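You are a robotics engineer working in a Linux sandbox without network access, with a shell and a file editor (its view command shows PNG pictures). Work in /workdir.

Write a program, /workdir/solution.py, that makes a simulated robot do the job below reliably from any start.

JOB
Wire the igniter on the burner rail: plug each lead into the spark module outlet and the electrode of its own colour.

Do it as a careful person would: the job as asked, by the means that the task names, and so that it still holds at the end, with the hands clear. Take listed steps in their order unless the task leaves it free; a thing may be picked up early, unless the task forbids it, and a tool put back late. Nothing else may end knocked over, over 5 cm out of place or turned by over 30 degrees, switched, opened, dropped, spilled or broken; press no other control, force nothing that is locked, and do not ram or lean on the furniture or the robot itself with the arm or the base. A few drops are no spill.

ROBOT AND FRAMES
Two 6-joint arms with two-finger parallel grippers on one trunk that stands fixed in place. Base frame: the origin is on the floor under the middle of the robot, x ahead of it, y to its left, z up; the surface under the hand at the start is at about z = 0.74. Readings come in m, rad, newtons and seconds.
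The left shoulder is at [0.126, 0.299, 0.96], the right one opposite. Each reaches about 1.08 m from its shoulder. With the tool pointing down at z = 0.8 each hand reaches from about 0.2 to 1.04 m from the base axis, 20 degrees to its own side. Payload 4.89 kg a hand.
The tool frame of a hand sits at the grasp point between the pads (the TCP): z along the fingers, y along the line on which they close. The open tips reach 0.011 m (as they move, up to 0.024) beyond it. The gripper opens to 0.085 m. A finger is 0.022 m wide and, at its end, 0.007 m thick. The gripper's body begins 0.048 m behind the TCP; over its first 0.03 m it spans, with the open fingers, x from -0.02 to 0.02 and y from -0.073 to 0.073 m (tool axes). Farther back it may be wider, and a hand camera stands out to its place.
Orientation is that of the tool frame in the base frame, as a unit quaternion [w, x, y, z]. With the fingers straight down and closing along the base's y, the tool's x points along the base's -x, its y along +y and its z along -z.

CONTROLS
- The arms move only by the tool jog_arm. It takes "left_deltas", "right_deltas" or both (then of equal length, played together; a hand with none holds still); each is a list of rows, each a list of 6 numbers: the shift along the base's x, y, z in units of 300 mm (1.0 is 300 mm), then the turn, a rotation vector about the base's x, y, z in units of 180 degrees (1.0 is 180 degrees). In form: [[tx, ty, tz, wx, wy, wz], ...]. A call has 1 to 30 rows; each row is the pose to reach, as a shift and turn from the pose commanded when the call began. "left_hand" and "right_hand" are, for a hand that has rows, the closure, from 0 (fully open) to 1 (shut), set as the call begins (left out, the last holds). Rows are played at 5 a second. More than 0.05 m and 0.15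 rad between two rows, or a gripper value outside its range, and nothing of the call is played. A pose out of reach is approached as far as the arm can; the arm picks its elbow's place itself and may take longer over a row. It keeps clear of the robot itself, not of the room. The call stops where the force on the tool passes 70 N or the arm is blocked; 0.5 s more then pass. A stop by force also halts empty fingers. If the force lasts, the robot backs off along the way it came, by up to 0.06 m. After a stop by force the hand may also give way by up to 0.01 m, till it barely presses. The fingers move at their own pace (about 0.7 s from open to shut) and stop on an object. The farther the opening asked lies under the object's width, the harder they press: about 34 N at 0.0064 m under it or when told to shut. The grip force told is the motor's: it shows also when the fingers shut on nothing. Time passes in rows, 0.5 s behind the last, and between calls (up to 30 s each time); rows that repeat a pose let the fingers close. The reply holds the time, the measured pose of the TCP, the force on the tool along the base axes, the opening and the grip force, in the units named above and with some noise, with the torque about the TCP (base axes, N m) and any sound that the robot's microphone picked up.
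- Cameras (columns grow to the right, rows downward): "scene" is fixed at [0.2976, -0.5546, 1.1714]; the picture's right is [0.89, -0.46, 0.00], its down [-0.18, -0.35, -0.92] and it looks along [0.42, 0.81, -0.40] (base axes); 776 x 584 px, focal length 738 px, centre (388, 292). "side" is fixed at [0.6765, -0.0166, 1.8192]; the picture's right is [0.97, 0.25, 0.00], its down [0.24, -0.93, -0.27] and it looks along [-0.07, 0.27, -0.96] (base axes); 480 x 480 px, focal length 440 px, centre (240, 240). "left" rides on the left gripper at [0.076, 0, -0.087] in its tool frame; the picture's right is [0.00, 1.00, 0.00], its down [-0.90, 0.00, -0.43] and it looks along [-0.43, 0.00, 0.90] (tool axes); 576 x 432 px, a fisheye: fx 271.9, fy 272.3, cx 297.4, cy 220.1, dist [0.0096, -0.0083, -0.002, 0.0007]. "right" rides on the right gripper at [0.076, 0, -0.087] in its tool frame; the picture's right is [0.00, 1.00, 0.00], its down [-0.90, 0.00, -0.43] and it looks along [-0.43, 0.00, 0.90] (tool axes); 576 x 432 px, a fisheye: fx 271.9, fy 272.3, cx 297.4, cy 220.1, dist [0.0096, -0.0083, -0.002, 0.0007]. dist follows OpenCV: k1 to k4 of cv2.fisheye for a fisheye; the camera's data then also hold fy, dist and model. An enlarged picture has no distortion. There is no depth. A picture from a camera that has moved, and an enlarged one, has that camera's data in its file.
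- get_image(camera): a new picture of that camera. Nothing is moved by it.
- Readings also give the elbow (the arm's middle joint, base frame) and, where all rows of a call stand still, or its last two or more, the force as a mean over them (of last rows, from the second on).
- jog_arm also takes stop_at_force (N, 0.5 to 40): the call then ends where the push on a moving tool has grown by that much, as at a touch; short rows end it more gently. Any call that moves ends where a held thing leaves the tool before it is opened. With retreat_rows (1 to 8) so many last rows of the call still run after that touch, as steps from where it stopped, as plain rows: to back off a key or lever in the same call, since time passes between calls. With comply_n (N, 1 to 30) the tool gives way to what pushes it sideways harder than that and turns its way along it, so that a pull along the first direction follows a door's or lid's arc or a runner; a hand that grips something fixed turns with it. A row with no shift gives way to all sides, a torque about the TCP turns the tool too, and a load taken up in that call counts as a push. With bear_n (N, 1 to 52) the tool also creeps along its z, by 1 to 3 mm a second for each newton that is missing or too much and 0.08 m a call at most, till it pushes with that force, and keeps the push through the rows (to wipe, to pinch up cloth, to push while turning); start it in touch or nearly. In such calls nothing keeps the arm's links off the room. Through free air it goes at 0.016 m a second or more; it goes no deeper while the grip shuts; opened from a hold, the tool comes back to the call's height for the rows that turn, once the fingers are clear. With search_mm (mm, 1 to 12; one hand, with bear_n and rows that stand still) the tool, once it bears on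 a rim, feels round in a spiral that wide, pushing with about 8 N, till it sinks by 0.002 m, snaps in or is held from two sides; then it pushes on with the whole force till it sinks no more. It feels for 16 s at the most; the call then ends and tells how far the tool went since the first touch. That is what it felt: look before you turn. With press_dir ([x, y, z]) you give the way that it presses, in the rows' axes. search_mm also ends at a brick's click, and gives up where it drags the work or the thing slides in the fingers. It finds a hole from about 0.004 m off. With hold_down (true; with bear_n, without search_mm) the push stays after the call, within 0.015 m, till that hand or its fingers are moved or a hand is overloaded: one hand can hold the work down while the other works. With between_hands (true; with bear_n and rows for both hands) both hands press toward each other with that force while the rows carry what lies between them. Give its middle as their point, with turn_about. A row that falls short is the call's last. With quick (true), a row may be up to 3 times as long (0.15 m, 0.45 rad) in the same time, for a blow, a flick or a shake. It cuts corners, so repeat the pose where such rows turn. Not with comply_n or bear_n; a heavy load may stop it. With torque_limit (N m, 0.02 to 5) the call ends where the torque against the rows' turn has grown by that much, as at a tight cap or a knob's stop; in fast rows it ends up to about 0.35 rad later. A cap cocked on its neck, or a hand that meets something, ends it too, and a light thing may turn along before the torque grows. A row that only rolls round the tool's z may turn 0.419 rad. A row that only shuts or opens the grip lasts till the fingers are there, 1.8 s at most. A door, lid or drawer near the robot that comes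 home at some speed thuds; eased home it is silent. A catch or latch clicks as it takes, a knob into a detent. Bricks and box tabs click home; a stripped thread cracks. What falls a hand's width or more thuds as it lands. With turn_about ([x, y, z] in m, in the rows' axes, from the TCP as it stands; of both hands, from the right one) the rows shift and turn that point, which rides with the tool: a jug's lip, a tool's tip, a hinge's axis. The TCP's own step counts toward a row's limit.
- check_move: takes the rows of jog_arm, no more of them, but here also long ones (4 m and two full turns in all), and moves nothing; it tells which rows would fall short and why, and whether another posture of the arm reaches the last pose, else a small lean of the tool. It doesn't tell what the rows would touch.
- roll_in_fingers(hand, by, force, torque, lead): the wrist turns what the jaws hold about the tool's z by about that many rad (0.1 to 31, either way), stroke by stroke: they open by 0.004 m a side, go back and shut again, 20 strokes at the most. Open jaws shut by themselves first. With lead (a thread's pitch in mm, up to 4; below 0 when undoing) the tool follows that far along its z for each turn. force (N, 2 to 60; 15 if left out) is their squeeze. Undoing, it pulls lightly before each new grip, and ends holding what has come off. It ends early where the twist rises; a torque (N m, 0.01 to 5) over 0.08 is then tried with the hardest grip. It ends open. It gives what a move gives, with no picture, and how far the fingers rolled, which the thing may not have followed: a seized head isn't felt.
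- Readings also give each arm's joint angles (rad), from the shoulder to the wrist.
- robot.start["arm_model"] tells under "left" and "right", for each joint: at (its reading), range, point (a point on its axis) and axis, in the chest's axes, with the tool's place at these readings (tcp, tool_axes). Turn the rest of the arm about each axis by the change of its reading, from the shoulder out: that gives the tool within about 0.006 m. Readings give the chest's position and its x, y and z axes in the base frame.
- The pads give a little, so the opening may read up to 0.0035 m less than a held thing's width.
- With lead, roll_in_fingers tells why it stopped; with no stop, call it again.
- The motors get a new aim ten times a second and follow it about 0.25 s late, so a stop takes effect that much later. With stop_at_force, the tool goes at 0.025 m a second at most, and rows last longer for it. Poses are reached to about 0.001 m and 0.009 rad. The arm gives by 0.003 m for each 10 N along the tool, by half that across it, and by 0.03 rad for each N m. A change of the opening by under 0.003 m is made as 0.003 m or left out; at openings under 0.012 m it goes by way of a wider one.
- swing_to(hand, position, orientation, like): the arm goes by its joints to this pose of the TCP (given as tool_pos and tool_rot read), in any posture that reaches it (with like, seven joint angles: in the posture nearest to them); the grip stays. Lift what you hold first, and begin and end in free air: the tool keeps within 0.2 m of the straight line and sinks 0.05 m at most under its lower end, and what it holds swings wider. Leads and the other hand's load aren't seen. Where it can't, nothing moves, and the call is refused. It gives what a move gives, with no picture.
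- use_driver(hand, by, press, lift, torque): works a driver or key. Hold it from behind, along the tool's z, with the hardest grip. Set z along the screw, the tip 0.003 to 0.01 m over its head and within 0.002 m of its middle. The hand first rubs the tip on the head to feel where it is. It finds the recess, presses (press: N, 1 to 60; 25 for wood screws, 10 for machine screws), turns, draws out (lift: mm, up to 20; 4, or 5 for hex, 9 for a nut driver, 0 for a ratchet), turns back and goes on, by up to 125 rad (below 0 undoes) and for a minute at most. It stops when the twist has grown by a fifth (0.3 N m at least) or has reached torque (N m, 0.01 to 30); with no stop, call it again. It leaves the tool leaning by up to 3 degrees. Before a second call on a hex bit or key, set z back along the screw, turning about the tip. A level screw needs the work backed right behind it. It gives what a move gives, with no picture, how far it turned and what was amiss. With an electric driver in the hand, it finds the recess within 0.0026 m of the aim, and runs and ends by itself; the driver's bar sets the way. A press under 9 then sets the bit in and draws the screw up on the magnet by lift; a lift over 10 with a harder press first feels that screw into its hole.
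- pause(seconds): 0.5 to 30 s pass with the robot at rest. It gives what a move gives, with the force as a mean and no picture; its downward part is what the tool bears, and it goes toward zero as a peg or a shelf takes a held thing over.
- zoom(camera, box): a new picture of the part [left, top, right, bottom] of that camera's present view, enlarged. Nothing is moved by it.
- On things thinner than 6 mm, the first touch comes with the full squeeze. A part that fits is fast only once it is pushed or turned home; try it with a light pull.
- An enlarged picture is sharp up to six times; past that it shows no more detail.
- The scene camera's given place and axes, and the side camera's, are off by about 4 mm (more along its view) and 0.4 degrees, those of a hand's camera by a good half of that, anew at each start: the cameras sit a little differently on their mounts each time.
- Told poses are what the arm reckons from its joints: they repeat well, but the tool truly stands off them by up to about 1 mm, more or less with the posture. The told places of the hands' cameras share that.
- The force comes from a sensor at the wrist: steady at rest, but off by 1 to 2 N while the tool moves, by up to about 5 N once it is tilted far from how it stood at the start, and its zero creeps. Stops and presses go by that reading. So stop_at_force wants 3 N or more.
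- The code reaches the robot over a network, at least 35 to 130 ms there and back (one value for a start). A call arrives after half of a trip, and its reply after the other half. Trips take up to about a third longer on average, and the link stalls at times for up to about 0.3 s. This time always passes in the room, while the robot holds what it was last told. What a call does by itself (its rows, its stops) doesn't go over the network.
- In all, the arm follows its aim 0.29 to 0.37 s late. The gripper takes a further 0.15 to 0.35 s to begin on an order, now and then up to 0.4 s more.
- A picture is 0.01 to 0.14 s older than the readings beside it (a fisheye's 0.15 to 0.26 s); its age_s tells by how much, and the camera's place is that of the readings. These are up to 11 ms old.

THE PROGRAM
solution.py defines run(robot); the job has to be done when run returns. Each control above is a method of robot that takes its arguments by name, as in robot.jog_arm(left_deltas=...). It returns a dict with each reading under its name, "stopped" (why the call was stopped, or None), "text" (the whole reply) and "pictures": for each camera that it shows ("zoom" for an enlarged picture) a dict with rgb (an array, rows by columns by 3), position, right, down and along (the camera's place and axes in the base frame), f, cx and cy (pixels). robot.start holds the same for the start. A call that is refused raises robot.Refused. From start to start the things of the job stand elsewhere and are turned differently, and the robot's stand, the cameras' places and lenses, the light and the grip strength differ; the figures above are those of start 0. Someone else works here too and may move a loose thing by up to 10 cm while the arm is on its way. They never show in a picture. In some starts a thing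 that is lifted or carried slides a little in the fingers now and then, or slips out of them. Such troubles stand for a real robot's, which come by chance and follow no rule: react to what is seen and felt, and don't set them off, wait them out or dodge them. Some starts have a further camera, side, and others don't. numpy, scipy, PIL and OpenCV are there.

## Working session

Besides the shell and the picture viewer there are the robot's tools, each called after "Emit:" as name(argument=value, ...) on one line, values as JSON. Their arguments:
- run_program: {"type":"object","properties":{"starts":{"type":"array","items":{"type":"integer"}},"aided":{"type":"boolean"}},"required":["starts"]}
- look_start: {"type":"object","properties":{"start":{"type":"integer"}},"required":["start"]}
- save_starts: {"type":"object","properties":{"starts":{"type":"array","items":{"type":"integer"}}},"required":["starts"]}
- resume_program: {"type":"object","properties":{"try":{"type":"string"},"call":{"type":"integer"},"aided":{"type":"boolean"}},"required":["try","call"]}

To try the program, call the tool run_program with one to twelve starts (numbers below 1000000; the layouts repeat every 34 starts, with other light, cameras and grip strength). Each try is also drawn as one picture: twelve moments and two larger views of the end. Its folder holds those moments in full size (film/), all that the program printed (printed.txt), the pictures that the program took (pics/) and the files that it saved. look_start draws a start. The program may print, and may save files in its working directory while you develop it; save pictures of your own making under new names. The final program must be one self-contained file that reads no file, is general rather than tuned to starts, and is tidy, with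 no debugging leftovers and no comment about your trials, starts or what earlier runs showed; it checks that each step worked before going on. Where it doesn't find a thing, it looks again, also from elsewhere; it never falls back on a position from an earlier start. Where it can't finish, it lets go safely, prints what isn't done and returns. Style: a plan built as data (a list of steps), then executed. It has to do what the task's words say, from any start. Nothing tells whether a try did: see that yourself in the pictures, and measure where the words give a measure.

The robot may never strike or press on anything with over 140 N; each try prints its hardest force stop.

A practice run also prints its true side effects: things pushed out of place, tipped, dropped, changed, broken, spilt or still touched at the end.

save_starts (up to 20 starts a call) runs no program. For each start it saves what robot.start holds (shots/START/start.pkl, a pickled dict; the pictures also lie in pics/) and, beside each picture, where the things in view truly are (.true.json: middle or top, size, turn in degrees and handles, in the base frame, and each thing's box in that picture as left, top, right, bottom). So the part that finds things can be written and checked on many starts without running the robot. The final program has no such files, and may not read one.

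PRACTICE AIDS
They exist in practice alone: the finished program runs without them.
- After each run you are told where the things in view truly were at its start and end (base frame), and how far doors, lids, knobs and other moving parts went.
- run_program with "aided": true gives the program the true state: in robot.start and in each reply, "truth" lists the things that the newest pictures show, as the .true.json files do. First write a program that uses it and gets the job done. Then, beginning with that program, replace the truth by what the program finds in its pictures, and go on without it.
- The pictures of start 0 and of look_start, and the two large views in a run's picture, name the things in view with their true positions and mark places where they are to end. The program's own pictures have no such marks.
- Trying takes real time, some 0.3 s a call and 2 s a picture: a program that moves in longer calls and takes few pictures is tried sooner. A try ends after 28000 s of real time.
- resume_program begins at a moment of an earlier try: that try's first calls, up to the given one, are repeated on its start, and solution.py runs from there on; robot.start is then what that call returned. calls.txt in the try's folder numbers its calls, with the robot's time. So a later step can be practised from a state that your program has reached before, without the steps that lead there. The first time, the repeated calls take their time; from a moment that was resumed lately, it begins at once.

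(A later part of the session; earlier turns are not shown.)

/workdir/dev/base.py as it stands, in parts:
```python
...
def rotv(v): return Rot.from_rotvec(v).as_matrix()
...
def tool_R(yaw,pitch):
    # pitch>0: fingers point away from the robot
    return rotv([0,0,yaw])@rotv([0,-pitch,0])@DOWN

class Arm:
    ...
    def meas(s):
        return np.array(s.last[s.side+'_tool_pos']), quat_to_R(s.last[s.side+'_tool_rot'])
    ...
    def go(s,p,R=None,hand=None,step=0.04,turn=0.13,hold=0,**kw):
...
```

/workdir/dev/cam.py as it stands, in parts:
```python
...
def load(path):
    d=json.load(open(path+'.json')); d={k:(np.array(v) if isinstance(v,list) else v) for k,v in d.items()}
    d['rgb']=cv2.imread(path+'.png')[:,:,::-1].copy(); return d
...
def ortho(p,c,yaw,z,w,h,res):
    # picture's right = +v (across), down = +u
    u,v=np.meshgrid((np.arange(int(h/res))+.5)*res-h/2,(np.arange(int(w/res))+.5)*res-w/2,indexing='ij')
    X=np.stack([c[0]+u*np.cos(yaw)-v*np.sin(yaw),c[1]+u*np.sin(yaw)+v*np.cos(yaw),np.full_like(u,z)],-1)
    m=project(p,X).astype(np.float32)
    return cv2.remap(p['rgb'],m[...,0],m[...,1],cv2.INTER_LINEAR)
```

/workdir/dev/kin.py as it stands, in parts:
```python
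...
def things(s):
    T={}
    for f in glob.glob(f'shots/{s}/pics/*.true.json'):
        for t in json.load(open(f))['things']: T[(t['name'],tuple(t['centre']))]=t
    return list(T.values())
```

Emit:
resume_program(try="runs/005_start0", call=24, aided=true)

```text
start 0: the program ran to its end; ended at 31 s after 3 calls; force stops 0; side effects: none; picture: runs/006_start0/film.png
truly, at the start (base frame, m): yellow igniter lead middle [0.817, 0.678, 0.746]; yellow plug middle [0.716, 0.719, 0.75], turned -100.0 degrees; yellow plug middle [0.708, 0.672, 0.75], turned -100.0 degrees; blue igniter lead middle [0.798, 0.564, 0.746]; blue plug middle [0.697, 0.605, 0.75], turned -100.0 degrees; blue plug middle [0.689, 0.558, 0.75], turned -100.0 degrees; red igniter lead middle [0.701, 0.002, 0.746]; red plug middle [0.594, 0.026, 0.75], turned -90.0 degrees; red plug middle [0.594, -0.022, 0.75], turned -90.0 degrees; green igniter lead middle [0.701, -0.114, 0.746]; green plug middle [0.594, -0.09, 0.75], turned -90.0 degrees; green plug middle [0.594, -0.138, 0.75], turned -90.0 degrees; second lead tray middle [0.668, -0.056, 0.747], turned -90.0 degrees; burner rail middle [0.726, 0.288, 0.766], turned -80.0 degrees; first lead tray middle [0.775, 0.626, 0.747], turned -100.0 degrees
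truly, at the end (base frame, m): yellow igniter lead middle [0.817, 0.678, 0.746]; yellow plug middle [0.716, 0.719, 0.75], turned -100.0 degrees; yellow plug middle [0.708, 0.672, 0.75], turned -100.0 degrees; blue igniter lead middle [0.712, 0.372, 0.798]; blue plug middle [0.688, 0.539, 0.753], turned 178.0 degrees; blue plug middle [0.664, 0.26, 0.803], turned -78.0 degrees; red igniter lead middle [0.701, 0.002, 0.746]; red plug middle [0.594, 0.026, 0.75], turned -90.0 degrees; red plug middle [0.594, -0.022, 0.75], turned -90.0 degrees; green igniter lead middle [0.701, -0.114, 0.746]; green plug middle [0.594, -0.09, 0.75], turned -90.0 degrees; green plug middle [0.594, -0.138, 0.75], turned -90.0 degrees; burner rail middle [0.726, 0.288, 0.766], turned -80.0 degrees; first lead tray middle [0.775, 0.626, 0.747], turned -100.0 degrees
{'name': 'blue igniter lead', 'centre': [0.712, 0.372, 0.798], 'corners': [[0.692, 0.517, 0.76], [0.664, 0.26, 0.826], [0.669, 0.263, 0.846], [0.692, 0.517, 0.76]], 'top_z': 0.849}
{'name': 'blue plug', 'centre': [0.688, 0.539, 0.753], 'size': [0.013, 0.013, 0.05], 'yaw': 178.0, 'tilt': 73, 'foot_top_z': [0.737, 0.769]}
{'name': 'blue plug', 'centre': [0.664, 0.26, 0.803], 'size': [0.013, 0.013, 0.05], 'yaw': -78.0, 'tilt': 1, 'foot_top_z': [0.778, 0.828]}
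dict_keys(['stopped', 'text', 'taken', 'truth', 'pictures'])
every row is in reach
dict_keys(['stopped', 'text', 'every row is in reach', 'truth', 'pictures'])
left hand would fall short: row 2 (row 2: joint 3 at its end (1 is at the shoulder); short by 0.249 m and 0.75 rad; no clear posture reaches the last pose from here)
```

```bash
cd /workdir; cat > dev/w1.py <<'E'
import sys; sys.path.insert(0,'dev')
from cam import *; from kin import things
import pickle
from scipy import ndimage as ni
ims=[]
for s in range(34):
    st=pickle.load(open(f'shots/{s}/start.pkl','rb')); p=st['pictures']['left']
    o=ortho(p,[0.75,0.6],0,0.74,1.2,0.8,0.004).astype(float)
    sat=(o.max(2)-o.min(2))/(o.max(2)+1); m=(sat<0.36)&(o.max(2)>110)
    m=ni.binary_opening(m,iterations=2); lab,n=ni.label(m); m=lab==np.argmax(np.bincount(lab.ravel())[1:])+1
    i,j=np.nonzero(m); x=0.35+i*0.004; y=j*0.004
    T=things(s); yy=sorted((t['centre'][1],t['centre'][0],t['yaw']+90) for t in T if t['name']=='yellow plug')
    # baseboard on floor
    f=ortho(p,[0.3,1.0],0,0.04,0.6,0.3,0.004).astype(float); sat=((f.max(2)-f.min(2))/(f.max(2)+1)).mean(0); wy=0.7+0.004*np.argmin(sat)
    print(s,'front %.3f back %.3f left %.3f'%(np.percentile(x,0.3),np.percentile(x,99.9),np.percentile(y,99.7)),'board %.2f'%wy,'yellow',yy[0],'clear %.2f'%(wy-yy[0][0]))
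E
python3 dev/w1.py
```

```text
0 front 0.502 back 1.022 left 0.880 board 0.91 yellow (0.672, 0.708, -10.0) clear 0.24
1 front 0.498 back 1.018 left 0.988 board 1.02 yellow (0.773, 0.608, -2.0) clear 0.25
2 front 0.462 back 1.022 left 0.984 board 1.01 yellow (0.732, 0.71, 22.0) clear 0.28
3 front 0.498 back 1.018 left 0.980 board 1.01 yellow (0.784, 0.714, -16.0) clear 0.22
4 front 0.506 back 1.022 left 0.984 board 1.02 yellow (0.786, 0.694, -13.0) clear 0.23
5 front 0.498 back 1.022 left 0.984 board 1.01 yellow (0.724, 0.636, -1.0) clear 0.29
6 front 0.498 back 1.018 left 0.880 board 0.90 yellow (0.64, 0.734, 1.0) clear 0.26
7 front 0.450 back 1.018 left 0.928 board 0.96 yellow (0.708, 0.682, -6.0) clear 0.25
8 front 0.498 back 1.022 left 0.988 board 1.02 yellow (0.748, 0.687, 12.0) clear 0.27
9 front 0.502 back 1.022 left 0.940 board 0.97 yellow (0.701, 0.722, 3.0) clear 0.27
10 front 0.494 back 1.018 left 0.980 board 1.02 yellow (0.785, 0.641, -7.0) clear 0.23
11 front 0.498 back 1.010 left 0.980 board 1.01 yellow (0.762, 0.644, 13.0) clear 0.25
12 front 0.498 back 1.030 left 0.980 board 1.01 yellow (0.78, 0.641, -14.0) clear 0.23
13 front 0.506 back 1.038 left 0.940 board 0.96 yellow (0.73, 0.74, -24.0) clear 0.23
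14 front 0.502 back 1.018 left 0.976 board 1.01 yellow (0.753, 0.717, -8.0) clear 0.26
15 front 0.502 back 1.030 left 0.984 board 1.01 yellow (0.788, 0.723, -14.0) clear 0.22
16 front 0.506 back 1.014 left 0.884 board 0.92 yellow (0.671, 0.619, -11.0) clear 0.24
17 front 0.498 back 1.014 left 0.888 board 0.92 yellow (0.646, 0.657, 6.0) clear 0.27
18 front 0.502 back 1.018 left 0.984 board 1.01 yellow (0.75, 0.624, -8.0) clear 0.26
19 front 0.502 back 1.014 left 0.976 board 1.01 yellow (0.743, 0.616, 10.0) clear 0.27
20 front 0.502 back 1.022 left 0.984 board 1.01 yellow (0.713, 0.603, 9.0) clear 0.30
21 front 0.490 back 1.014 left 0.984 board 1.01 yellow (0.774, 0.601, 2.0) clear 0.24
22 front 0.502 back 1.022 left 0.936 board 0.97 yellow (0.745, 0.689, -24.0) clear 0.22
23 front 0.502 back 1.022 left 0.932 board 0.96 yellow (0.711, 0.639, 14.0) clear 0.25
24 front 0.502 back 1.018 left 0.880 board 0.92 yellow (0.651, 0.72, 0.0) clear 0.26
25 front 0.494 back 1.026 left 0.992 board 1.02 yellow (0.768, 0.716, -11.0) clear 0.25
26 front 0.502 back 1.026 left 0.984 board 1.01 yellow (0.748, 0.635, -8.0) clear 0.26
27 front 0.498 back 1.026 left 0.988 board 1.02 yellow (0.774, 0.636, -2.0) clear 0.25
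28 front 0.498 back 1.014 left 0.932 board 0.96 yellow (0.698, 0.615, 15.0) clear 0.26
29 front 0.502 back 1.022 left 0.884 board 0.92 yellow (0.64, 0.733, 11.0) clear 0.28
30 front 0.502 back 1.030 left 0.944 board 0.97 yellow (0.744, 0.687, -18.0) clear 0.23
31 front 0.506 back 1.014 left 0.876 board 0.92 yellow (0.669, 0.614, 5.0) clear 0.25
32 front 0.498 back 1.014 left 0.972 board 1.00 yellow (0.779, 0.644, -14.0) clear 0.22
33 front 0.502 back 1.014 left 0.980 board 1.01 yellow (0.737, 0.644, 20.0) clear 0.28
```

```bash
cd /workdir; cat > dev/p4.py <<'E'
import json
def rod(a,t):
    K=np.array([[0,-a[2],a[1]],[a[2],0,-a[0]],[-a[1],a[0],0]]); return np.eye(3)+np.sin(t)*K+(1-np.cos(t))*K@K
class Kin:
    def __init__(s,start,side):
        m=start['arm_model'][side]; s.idx=[i for i,r in enumerate(m['range']) if r[1]>r[0]]
        s.at=np.array(m['at'])[s.idx]; s.rng=np.array(m['range'])[s.idx]
        c=np.array(start['chest position']); s.pt=np.array(m['point'])[s.idx]+c
        s.ax=np.array(m['axis'])[s.idx]; s.ax/=np.linalg.norm(s.ax,axis=1,keepdims=True)
        s.tcp=np.array(m['tcp'])+c; s.R0=np.array(m['tool_axes']).T
    def fk(s,q):
        R=np.eye(3); t=np.zeros(3); P=[];A=[]
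        for i in range(6):
            P.append(R@s.pt[i]+t); A.append(R@s.ax[i])
            Q=rod(s.ax[i],q[i]-s.at[i]); t=t+R@(s.pt[i]-Q@s.pt[i]); R=R@Q
        return R@s.tcp+t,R@s.R0,np.array(P),np.array(A)
    def ik(s,p,R,q,n=40):
        q=q.copy()
        for _ in range(n):
            p0,R0,P,A=s.fk(q); e=np.r_[p-p0,0.3*Rot.from_matrix(R@R0.T).as_rotvec()]
            if np.linalg.norm(e)<2e-4: return q,q[2]>0.25
            J=np.vstack([np.cross(A,p0-P).T,0.3*A.T]); dq=np.linalg.solve(J.T@J+1e-4*np.eye(6),J.T@e)
            q=np.clip(q+dq*min(1,0.4/np.abs(dq).max()),s.rng[:,0],s.rng[:,1])
        return q,False
def st(r,tag=''):
    print(tag,'t',r['clock'],'F',r['left_ft_force'],'gap',r['left_finger_gap'], [l for l in r['text'].split('\n') if not l.startswith(('left_','right_','chest','clock','left joints'))])
CAM=np.array([0.076,0,-0.087])
def run(robot):
    L=Arm(robot,'left'); Rr=Arm(robot,'right'); K=Kin(robot.start,'left'); log=[]
    Rr.go([0.35,-0.45,1.1])
    def keep(r,tag):
        for c,p in r['pictures'].items(): log.append(dict(tag=tag,pic=p,truth=r['truth'],tool=L.meas(),gap=L.last['left_finger_gap']))
        return r
    def T(r): return r['truth']['things'] if isinstance(r['truth'],dict) else r['truth']
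    def full(tag): return keep(robot.get_image(camera='left'),tag)
    def zoom(tag,cx,cy,h): return keep(robot.zoom(camera='left',box=[cx-h,cy-h,cx+h,cy+h]),tag)
    def look(X,dist,yaw,pitch,off=0.27):
        R=tool_R(yaw,pitch); a=0.4445-off; d=R@np.array([-np.sin(a),0,np.cos(a)])
        L.go(np.array(X)-dist*d-R@CAM,R,hold=2)
    look([0.72,0.35,0.76],0.42,0,-0.1); r=full('overview')
    rail=[t for t in T(r) if t['name']=='burner rail'][0]; ry=np.radians(rail['yaw']+90); rc=np.array(rail['centre'][:2]+[0.7925])
    Rz=rotv([0,0,ry]); sock={}
    for i,c in enumerate(['yellow','blue','red','green']): sock[c,0]=rc+Rz@[-0.0655,0.034*(i-1.5),0]
    for i,c in enumerate(['blue','green','yellow','red']): sock[c,1]=rc+Rz@[0.007,0.0765*(i-1.5),0]
    mid=rc+Rz@[-0.03,0,0]
    for yaw,pitch in [(0,-0.17),(1.4,0),(-1.4,0),(0,0.7)]:
        if yaw<0: look(mid,0.24,0,0)
        look(mid,0.24,ry+yaw,pitch); zoom('rail',297,146,140)
    done=[]; tall=0
    for col in ['blue','yellow','red','green']:
        side=1 if col in('blue','yellow') else -1
        for end in (0,1):
            look(rc+Rz@[0,side*0.27,-0.04],0.30,0,-0.1); r=full('tray '+col)
            P=[t for t in T(r) if t['name']==col+' plug' and not(t['tilt']<20 and t['centre'][2]>0.79)]
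            t=min(P,key=lambda t:np.linalg.norm(np.array(t['centre'])-rc)); c=np.array(t['centre'])+[0,0,0.0003]
            lead=[x for x in T(r) if x['name']==col+' igniter lead']
            yaw=np.radians(t['yaw']+90); yaw=(yaw+np.pi)%(2*np.pi)-np.pi; el=np.radians(90-t['tilt'])
            if end:
                e=min(lead[0]['corners'],key=lambda k:abs(np.linalg.norm(k-c)-0.024)); d=np.array(e)-c
                print('yaw',np.degrees(yaw),'from lead',np.degrees(np.arctan2(d[1],d[0]))); yaw=np.arctan2(d[1],d[0])
            print(col,end,'plug',t['centre'],'rail frame',np.round(Rz.T@(c-rc),3),t['yaw'],t['tilt'])
            u=np.array([np.cos(yaw)*np.cos(el),np.sin(yaw)*np.cos(el),np.sin(el)]); n=np.cross(u,[-np.sin(yaw),np.cos(yaw),0]); front=c-0.010*u
            for al in np.radians(np.arange(50 if end else 45,10,-5)):
                R=tool_R(yaw,-(al-el)); corner=front+u*(0.022*np.cos(al)+0.004)-0.0052*n
                p=corner+0.011*R[:,0]-0.0237*R[:,2]
                if K.ik(p+[0,0,0.06],R,K.at)[1] and K.ik(p,R,K.at)[1]: break
            print('alpha',np.degrees(al))
            look(c,0.17,yaw,0.15); zoom('plug1 '+col,297,146,60)
            L.go(p+[0,0,0.06],R,hand=1-0.030/0.085,hold=2); zoom('plug2 '+col,297,205,75)
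            L.go(p+[0,0,0.015],R)
            st(L.go(p,R,step=0.01,stop_at_force=4),'down')
            st(L.go(L.p,R,hand=1),'grip'); zoom('held0 '+col,297,250,52)
            tip=R.T@(front-0.015*u-L.p)
            R2=tool_R(ry,np.pi/2-al); S=sock[col,end]; q=S-R2@tip
            h=0.065 if done else 0.03
            toward=(q-L.p)*[1,1,0]; toward/=np.linalg.norm(toward)
            L.go(L.p+[0,0,0.05]+0.02*toward*end,R)
            w=L.p+0.3*(q-L.p); w[2]=q[2]+h+0.01
            L.go(w,R2,hold=2); zoom('held1 '+col,297,250,52)
            st(L.go(q+[0,0,h],R2,hold=2),'hover'); zoom('hover '+col,297,170,130)
            keep(robot.zoom(camera='side',box=[120,120,360,360]),'side')
            L.go(q+[0,0,0.004],R2,step=0.02)
            r=L.go(L.p,R2,hold=10,bear_n=20,search_mm=4,press_dir=[0,0,-1]); st(r,'insert')
            L.p,_=L.meas()
            L.go(L.p,R2,hand=1-0.022/0.085)
            st(L.go(L.p-0.05*R2[:,2],R2),'out')
            L.go(L.p+[0,0,0.08],R2); done.append((col,end))
            look(mid,0.26,ry,-0.1); zoom('after '+col,297,146,140)
    full('end')
    pickle.dump(log,open('log_%d.pkl'%int(rc[1]*1000),'wb'))
E
cat dev/base.py dev/p4.py > solution.py
```

```text
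(no output)
```

Emit:
run_program(starts=[0], aided=true)

```text
start 0: the program ran to its end; ended at 272 s after 197 calls; force stops 0; side effects: none; picture: runs/007_start0/film.png
truly, at the start (base frame, m): yellow igniter lead middle [0.817, 0.678, 0.746]; yellow plug middle [0.716, 0.719, 0.75], turned -100.0 degrees; yellow plug middle [0.708, 0.672, 0.75], turned -100.0 degrees; blue igniter lead middle [0.798, 0.564, 0.746]; blue plug middle [0.697, 0.605, 0.75], turned -100.0 degrees; blue plug middle [0.689, 0.558, 0.75], turned -100.0 degrees; red igniter lead middle [0.701, 0.002, 0.746]; red plug middle [0.594, 0.026, 0.75], turned -90.0 degrees; red plug middle [0.594, -0.022, 0.75], turned -90.0 degrees; green igniter lead middle [0.701, -0.114, 0.746]; green plug middle [0.594, -0.09, 0.75], turned -90.0 degrees; green plug middle [0.594, -0.138, 0.75], turned -90.0 degrees; second lead tray middle [0.668, -0.056, 0.747], turned -90.0 degrees; burner rail middle [0.726, 0.288, 0.766], turned -80.0 degrees; first lead tray middle [0.775, 0.626, 0.747], turned -100.0 degrees
truly, at the end (base frame, m): yellow igniter lead middle [0.758, 0.262, 0.833]; yellow plug middle [0.726, 0.327, 0.803], turned -99.0 degrees; yellow plug middle [0.671, 0.226, 0.803], turned -84.0 degrees; blue igniter lead middle [0.743, 0.243, 0.832]; blue plug middle [0.753, 0.177, 0.803], turned -114.0 degrees; blue plug middle [0.664, 0.26, 0.803], turned -79.0 degrees; red igniter lead middle [0.733, 0.334, 0.848]; red plug middle [0.659, 0.293, 0.803], turned -80.0 degrees; red plug middle [0.712, 0.402, 0.803], turned -70.0 degrees; green igniter lead middle [0.73, 0.305, 0.89]; green plug middle [0.652, 0.327, 0.803], turned -82.0 degrees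; green plug middle [0.74, 0.252, 0.803], turned -137.0 degrees; burner rail middle [0.726, 0.288, 0.766], turned -80.0 degrees; first lead tray middle [0.775, 0.625, 0.747], turned -99.0 degrees; second lead tray middle [0.669, -0.057, 0.747], turned -90.0 degrees
 the commanded pose is now the measured one']
out t 174.5 F [2.7, -1.7, 0.5] gap 0.0224 []
yaw 71.00000000000001 from lead 64.65382405805329
red 1 plug [0.608, 0.045, 0.753] rail frame [-0.158 -0.219 -0.039] -19.0 71
alpha 50.0
STOP stopped in row 2 (left hand): the force on the tool changed by as much as was asked; the commanded pose now lies on the row's line, as far along as the tool got
down t 188.6 F [-0.3, 0.9, 1.5] gap 0.0304 ["stopped in row 2 (left hand): the force on the tool changed by as much as was asked; the commanded pose now lies on the row's line, as far along as the tool got"]
grip t 190.2 F [-0.3, 1.1, 1.8] gap 0.0129 []
hover t 197.2 F [2.3, -1.5, 0.4] gap 0.0129 []
STOP stopped in row 11 (left hand): it sank and bears again, or is held from two sides; the commanded pose is now the measured one
insert t 204.9 F [2.3, -1.8, 1.5] gap 0.0129 ['the left tool went since the first touch: [-0.0027, -0.0004, -0.0165]', 'heard: snap', 'stopped in row 11 (left hand): it sank and bears again, or is held from two sides; the commanded pose is now the measured one']
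out t 207.1 F [2.5, -0.9, 0.0] gap 0.0215 []
green 0 plug [0.595, -0.091, 0.75] rail frame [-0.195 -0.35  -0.042] -90.0 90
alpha 45.0
down t 221.1 F [-1.9, 0.1, -0.2] gap 0.0297 []
grip t 222.4 F [-1.4, -0.2, 0.5] gap 0.0129 []
hover t 230.1 F [2.1, -1.9, 0.6] gap 0.0129 []
STOP stopped in row 11 (left hand): it sank and bears again, or is held from two sides; the commanded pose is now the measured one
insert t 236.0 F [3.5, -1.6, 2.4] gap 0.0129 ['the left tool went since the first touch: [-0.0012, 0.0001, -0.0107]', 'heard: snap', 'stopped in row 11 (left hand): it sank and bears again, or is held from two sides; the commanded pose is now the measured one']
out t 238.6 F [2.5, -1.4, 0.8] gap 0.0224 []
yaw 36.0 from lead 75.25643716352924
green 1 plug [0.64, 0.058, 0.76] rail frame [-0.125 -0.212 -0.032] -54.0 56
alpha 50.0
down t 252.6 F [0.2, 0.6, 0.4] gap 0.0304 []
grip t 253.9 F [0.2, 0.3, 0.4] gap 0.0129 []
hover t 260.7 F [1.8, -1.4, 0.7] gap 0.0129 []
STOP stopped in row 11 (left hand): it sank and bears again, or is held from two sides; the commanded pose is now the measured one
insert t 266.1 F [2.1, 0.6, 3.1] gap 0.0129 ['the left tool went since the first touch: [-0.0016, -0.0002, -0.013]', 'heard: snap', 'stopped in row 11 (left hand): it sank and bears again, or is held from two sides; the commanded pose is now the measured one']
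out t 268.8 F [3.1, -1.4, 0.5] gap 0.0215 []
```

```bash
cd /workdir; ls runs/007_start0; grep -E "plug|alpha|first touch" runs/007_start0/printed.txt | cut -c1-150
cat > dev/sh.py <<'E'
import sys,pickle,glob,cv2,numpy as np,re
log=pickle.load(open(glob.glob(sys.argv[1]+'/log*.pkl')[0],'rb')); pat=sys.argv[2]; n=int(sys.argv[3]); h=int(sys.argv[4]); ims=[]
for i,e in enumerate(log):
    if re.match(pat,e['tag']):
        im=e['pic']['rgb'][:,:,::-1]; s=h/im.shape[0]; im=cv2.resize(im,None,fx=s,fy=s,interpolation=cv2.INTER_AREA); cv2.putText(im,f"{i} {e['tag']}",(4,14),0,0.45,(0,255,255),1); ims.append(im)
rows=[np.hstack(ims[i:i+n]) for i in range(0,len(ims),n)]
W=max(r.shape[1] for r in rows)
cv2.imwrite('m1.png',np.vstack([np.pad(r,((0,0),(0,W-r.shape[1]),(0,0))) for r in rows]))
E
python3 dev/sh.py runs/007_start0 'after|hover' 4 380
```

```text
calls.txt
film
film.png
log_288.pkl
pics
printed.txt
solution.py
blue 0 plug [0.689, 0.558, 0.75] rail frame [ 0.01   0.272 -0.042] -100.0 90
alpha 45.0
insert t 46.2 F [2.7, -2.1, 2.1] gap 0.0129 ['the left tool went since the first touch: [-0.0013, -0.0004, -0.0107]', 'heard: snap', 'stopped in row 1
blue 1 plug [0.689, 0.539, 0.753] rail frame [ 0.007  0.254 -0.039] -178.0 72
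alpha 50.0
insert t 78.8 F [1.8, -1.5, 1.9] gap 0.0129 ['the left tool went since the first touch: [-0.0015, 0.0001, -0.0118]', 'heard: snap', 'stopped in row 11
yellow 0 plug [0.708, 0.671, 0.751] rail frame [ 0.049  0.38  -0.041] -100.0 90
alpha 45.0
insert t 110.0 F [2.4, -0.7, 2.4] gap 0.0129 ['the left tool went since the first touch: [-0.0009, -0.0011, -0.0114]', 'heard: snap', 'stopped in row 
yellow 1 plug [0.704, 0.476, 0.755] rail frame [ 0.011  0.189 -0.037] 175.0 56
alpha 50.0
insert t 140.7 F [2.8, -1.8, 2.9] gap 0.0129 ['the left tool went since the first touch: [-0.0014, 0.0, -0.0103]', 'heard: snap', 'stopped in row 11 (
red 0 plug [0.594, 0.026, 0.75] rail frame [-0.175 -0.235 -0.042] -90.0 90
alpha 45.0
insert t 171.8 F [2.8, -1.2, 2.4] gap 0.0129 ['the left tool went since the first touch: [-0.001, -0.0005, -0.0108]', 'heard: snap', 'stopped in row 1
red 1 plug [0.608, 0.045, 0.753] rail frame [-0.158 -0.219 -0.039] -19.0 71
alpha 50.0
insert t 204.9 F [2.3, -1.8, 1.5] gap 0.0129 ['the left tool went since the first touch: [-0.0027, -0.0004, -0.0165]', 'heard: snap', 'stopped in row 
green 0 plug [0.595, -0.091, 0.75] rail frame [-0.195 -0.35  -0.042] -90.0 90
alpha 45.0
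insert t 236.0 F [3.5, -1.6, 2.4] gap 0.0129 ['the left tool went since the first touch: [-0.0012, 0.0001, -0.0107]', 'heard: snap', 'stopped in row 1
green 1 plug [0.64, 0.058, 0.76] rail frame [-0.125 -0.212 -0.032] -54.0 56
alpha 50.0
insert t 266.1 F [2.1, 0.6, 3.1] gap 0.0129 ['the left tool went since the first touch: [-0.0016, -0.0002, -0.013]', 'heard: snap', 'stopped in row 11
```

View /workdir/m1.png

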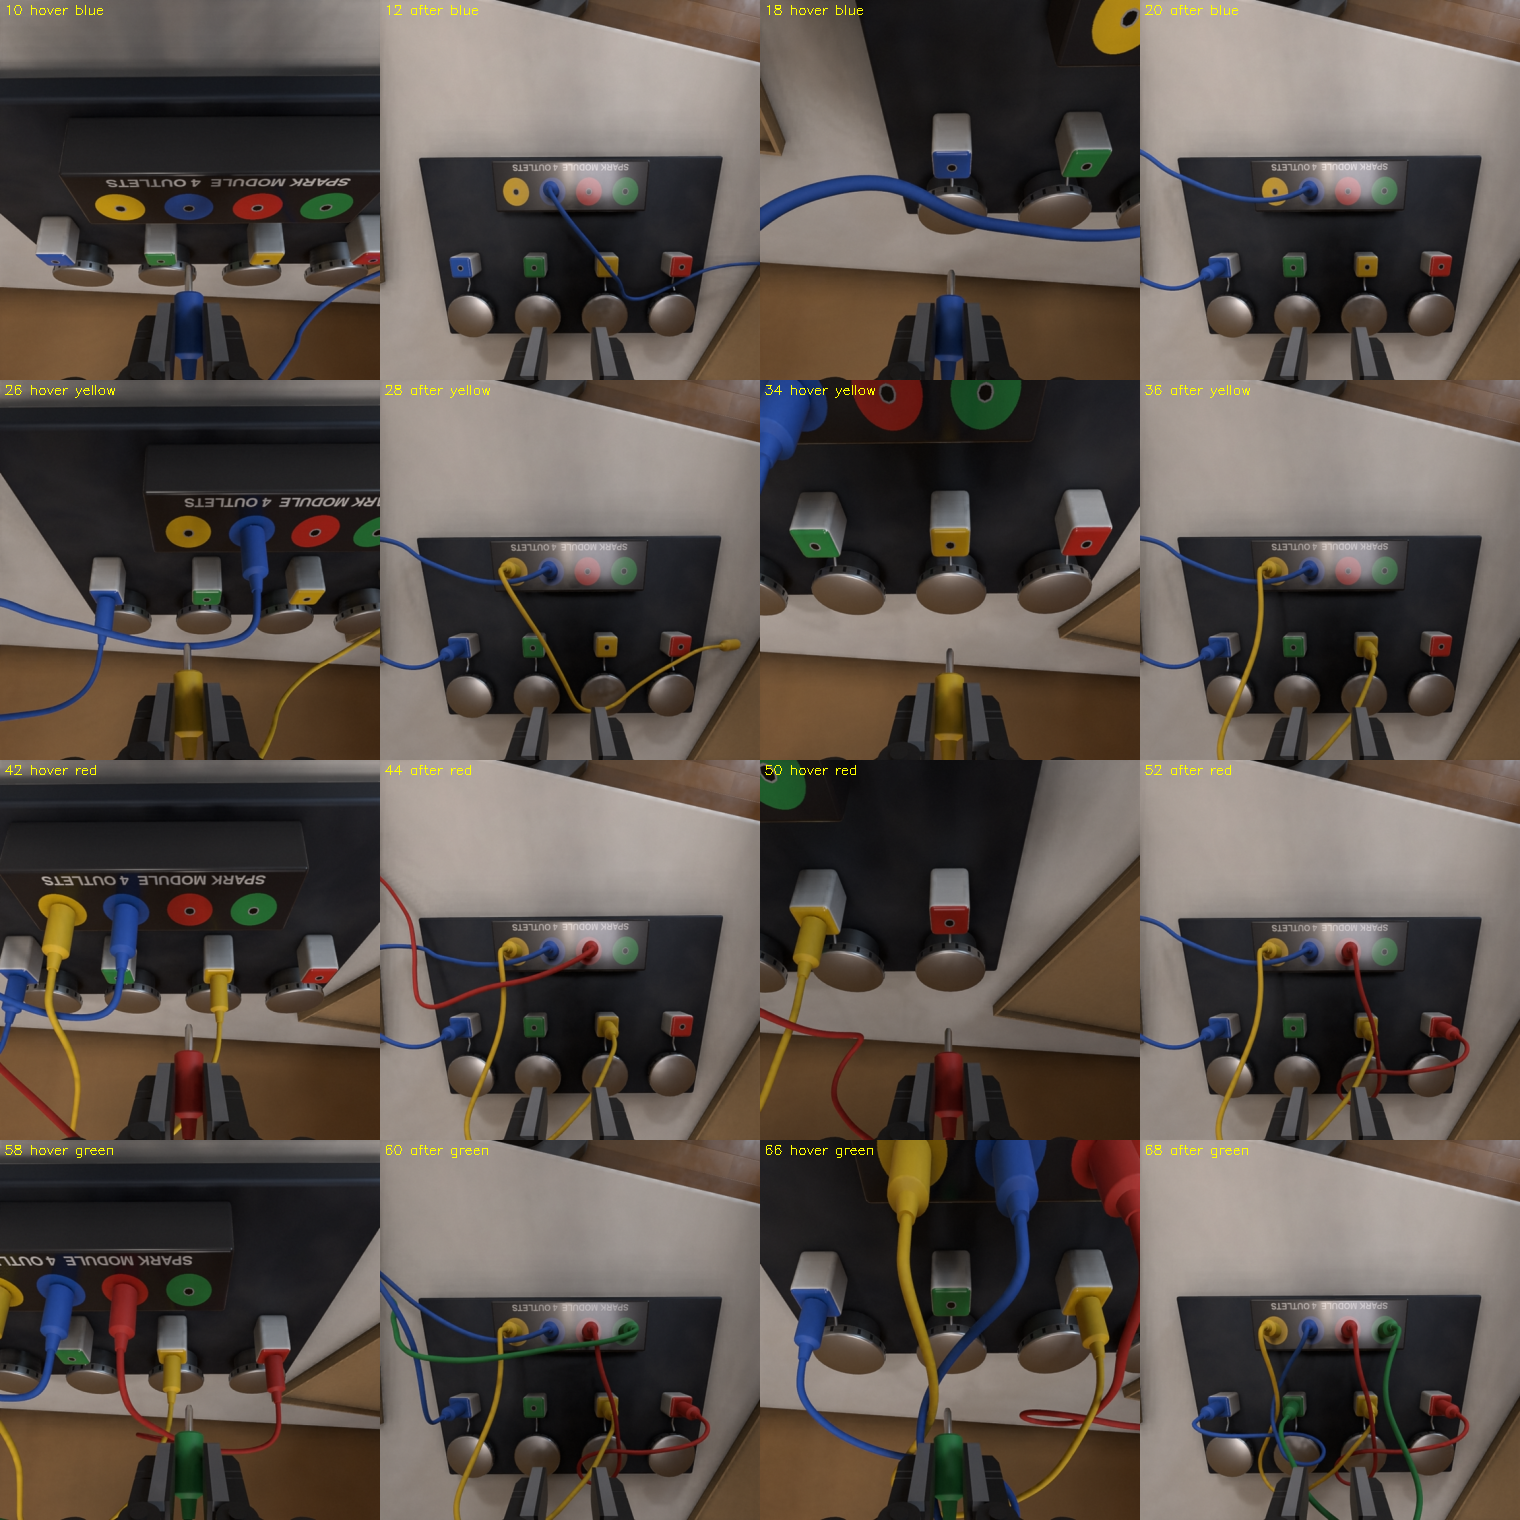

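```bash
cd /workdir; python3 - <<'E'
import pickle,cv2,numpy as np
log=pickle.load(open('runs/007_start0/log_288.pkl','rb'))
idx=[0,1,2,3,4, 21,22,23,24,25, 29,30,31,32,33, 45,46,47,48,49, 61,62,63,64,65]
ims=[]
for i in idx:
    e=log[i]; im=e['pic']['rgb'][:,:,::-1]
    if im.shape[0]!=im.shape[1]: im=im[:,72:504]
    im=cv2.resize(im,(300,300),interpolation=cv2.INTER_AREA); cv2.putText(im,f"{i} {e['tag']}",(4,14),0,0.45,(0,255,255),1); ims.append(im)
cv2.imwrite('m1.png',np.vstack([np.hstack(ims[i:i+5]) for i in range(0,25,5)]))
E
```

```text
(no output)
```

View /workdir/m1.png

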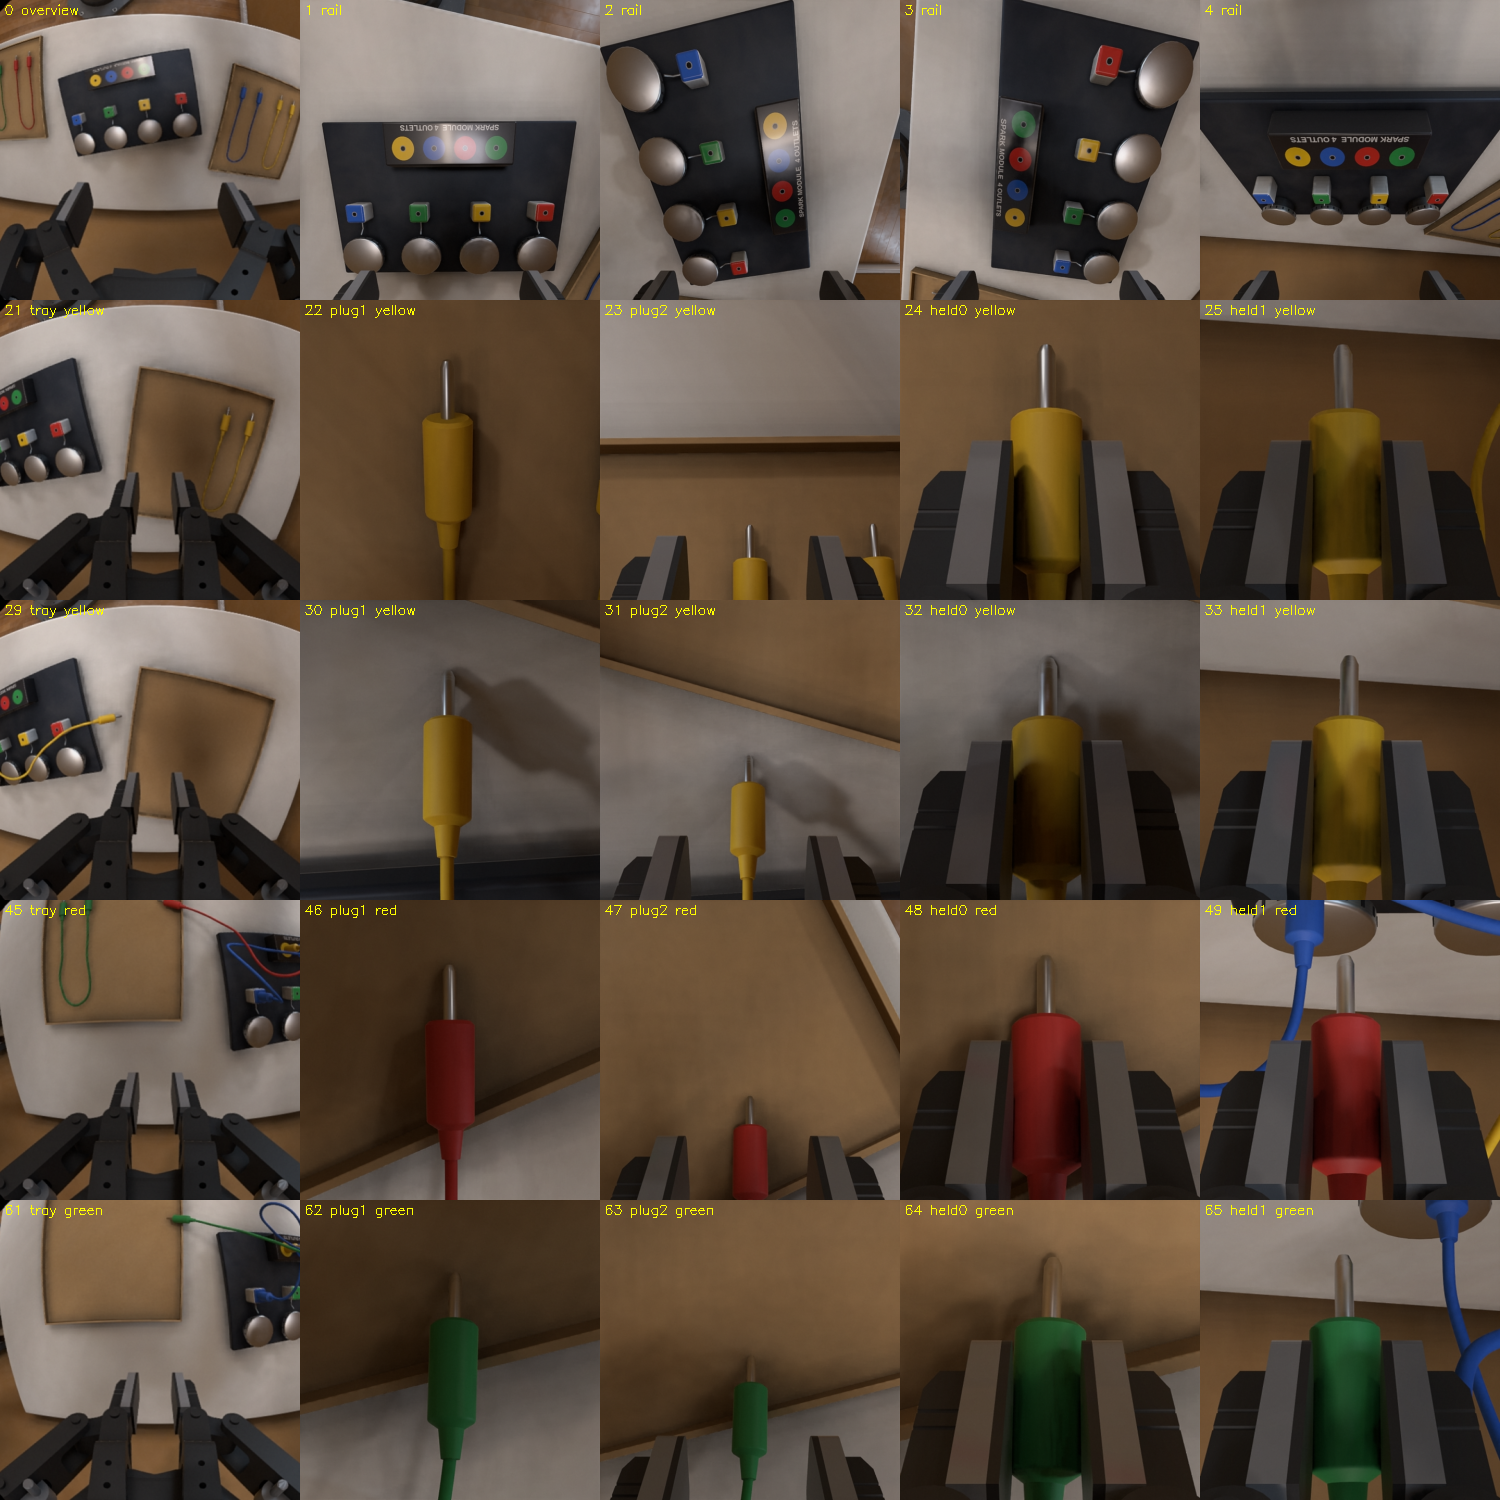

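```bash
cd /workdir; python3 - <<'E'
s=open('dev/p4.py').read()
s=s.replace("for col in ['blue','yellow','red','green']:","for col in ['green','red','blue','yellow']:").replace("for end in (0,1):","for end in (0,):")
s=s.replace("""            look(c,0.17,yaw,0.15); zoom('plug1 '+col,297,146,60)
""","""            look(c,0.17,yaw,0.15); zoom('plug1 '+col,297,146,60)
            if col!='yellow': continue
""").replace("zoom('plug2 '+col,297,205,75)","zoom('plug2 '+col,297,265,60)")
s=s.replace("look(rc+Rz@[0,side*0.27,-0.04],0.30,0,-0.1); r=full('tray '+col)","""if col in('green','blue'):
                look(rc+Rz@[-0.05,side*0.33,-0.04],0.36,0,0.1,0.2); r0=full('tray '+col); zoom('trayz '+col,297,165,140)
            r=r0""")
s=s.replace("""            keep(robot.zoom(camera='side',box=[120,120,360,360]),'side')
""","")
s=s.replace("for yaw,pitch in [(0,-0.17),(1.4,0),(-1.4,0),(0,0.7)]:","for yaw,pitch in [(0,-0.5),(1.4,0.35),(-1.4,0.35),(0,0.7)]:")
s=s.replace("    full('end')\n","")
open('dev/p5.py','w').write(s)
E
cat dev/base.py dev/p5.py > solution.py
```

```text
(no output)
```

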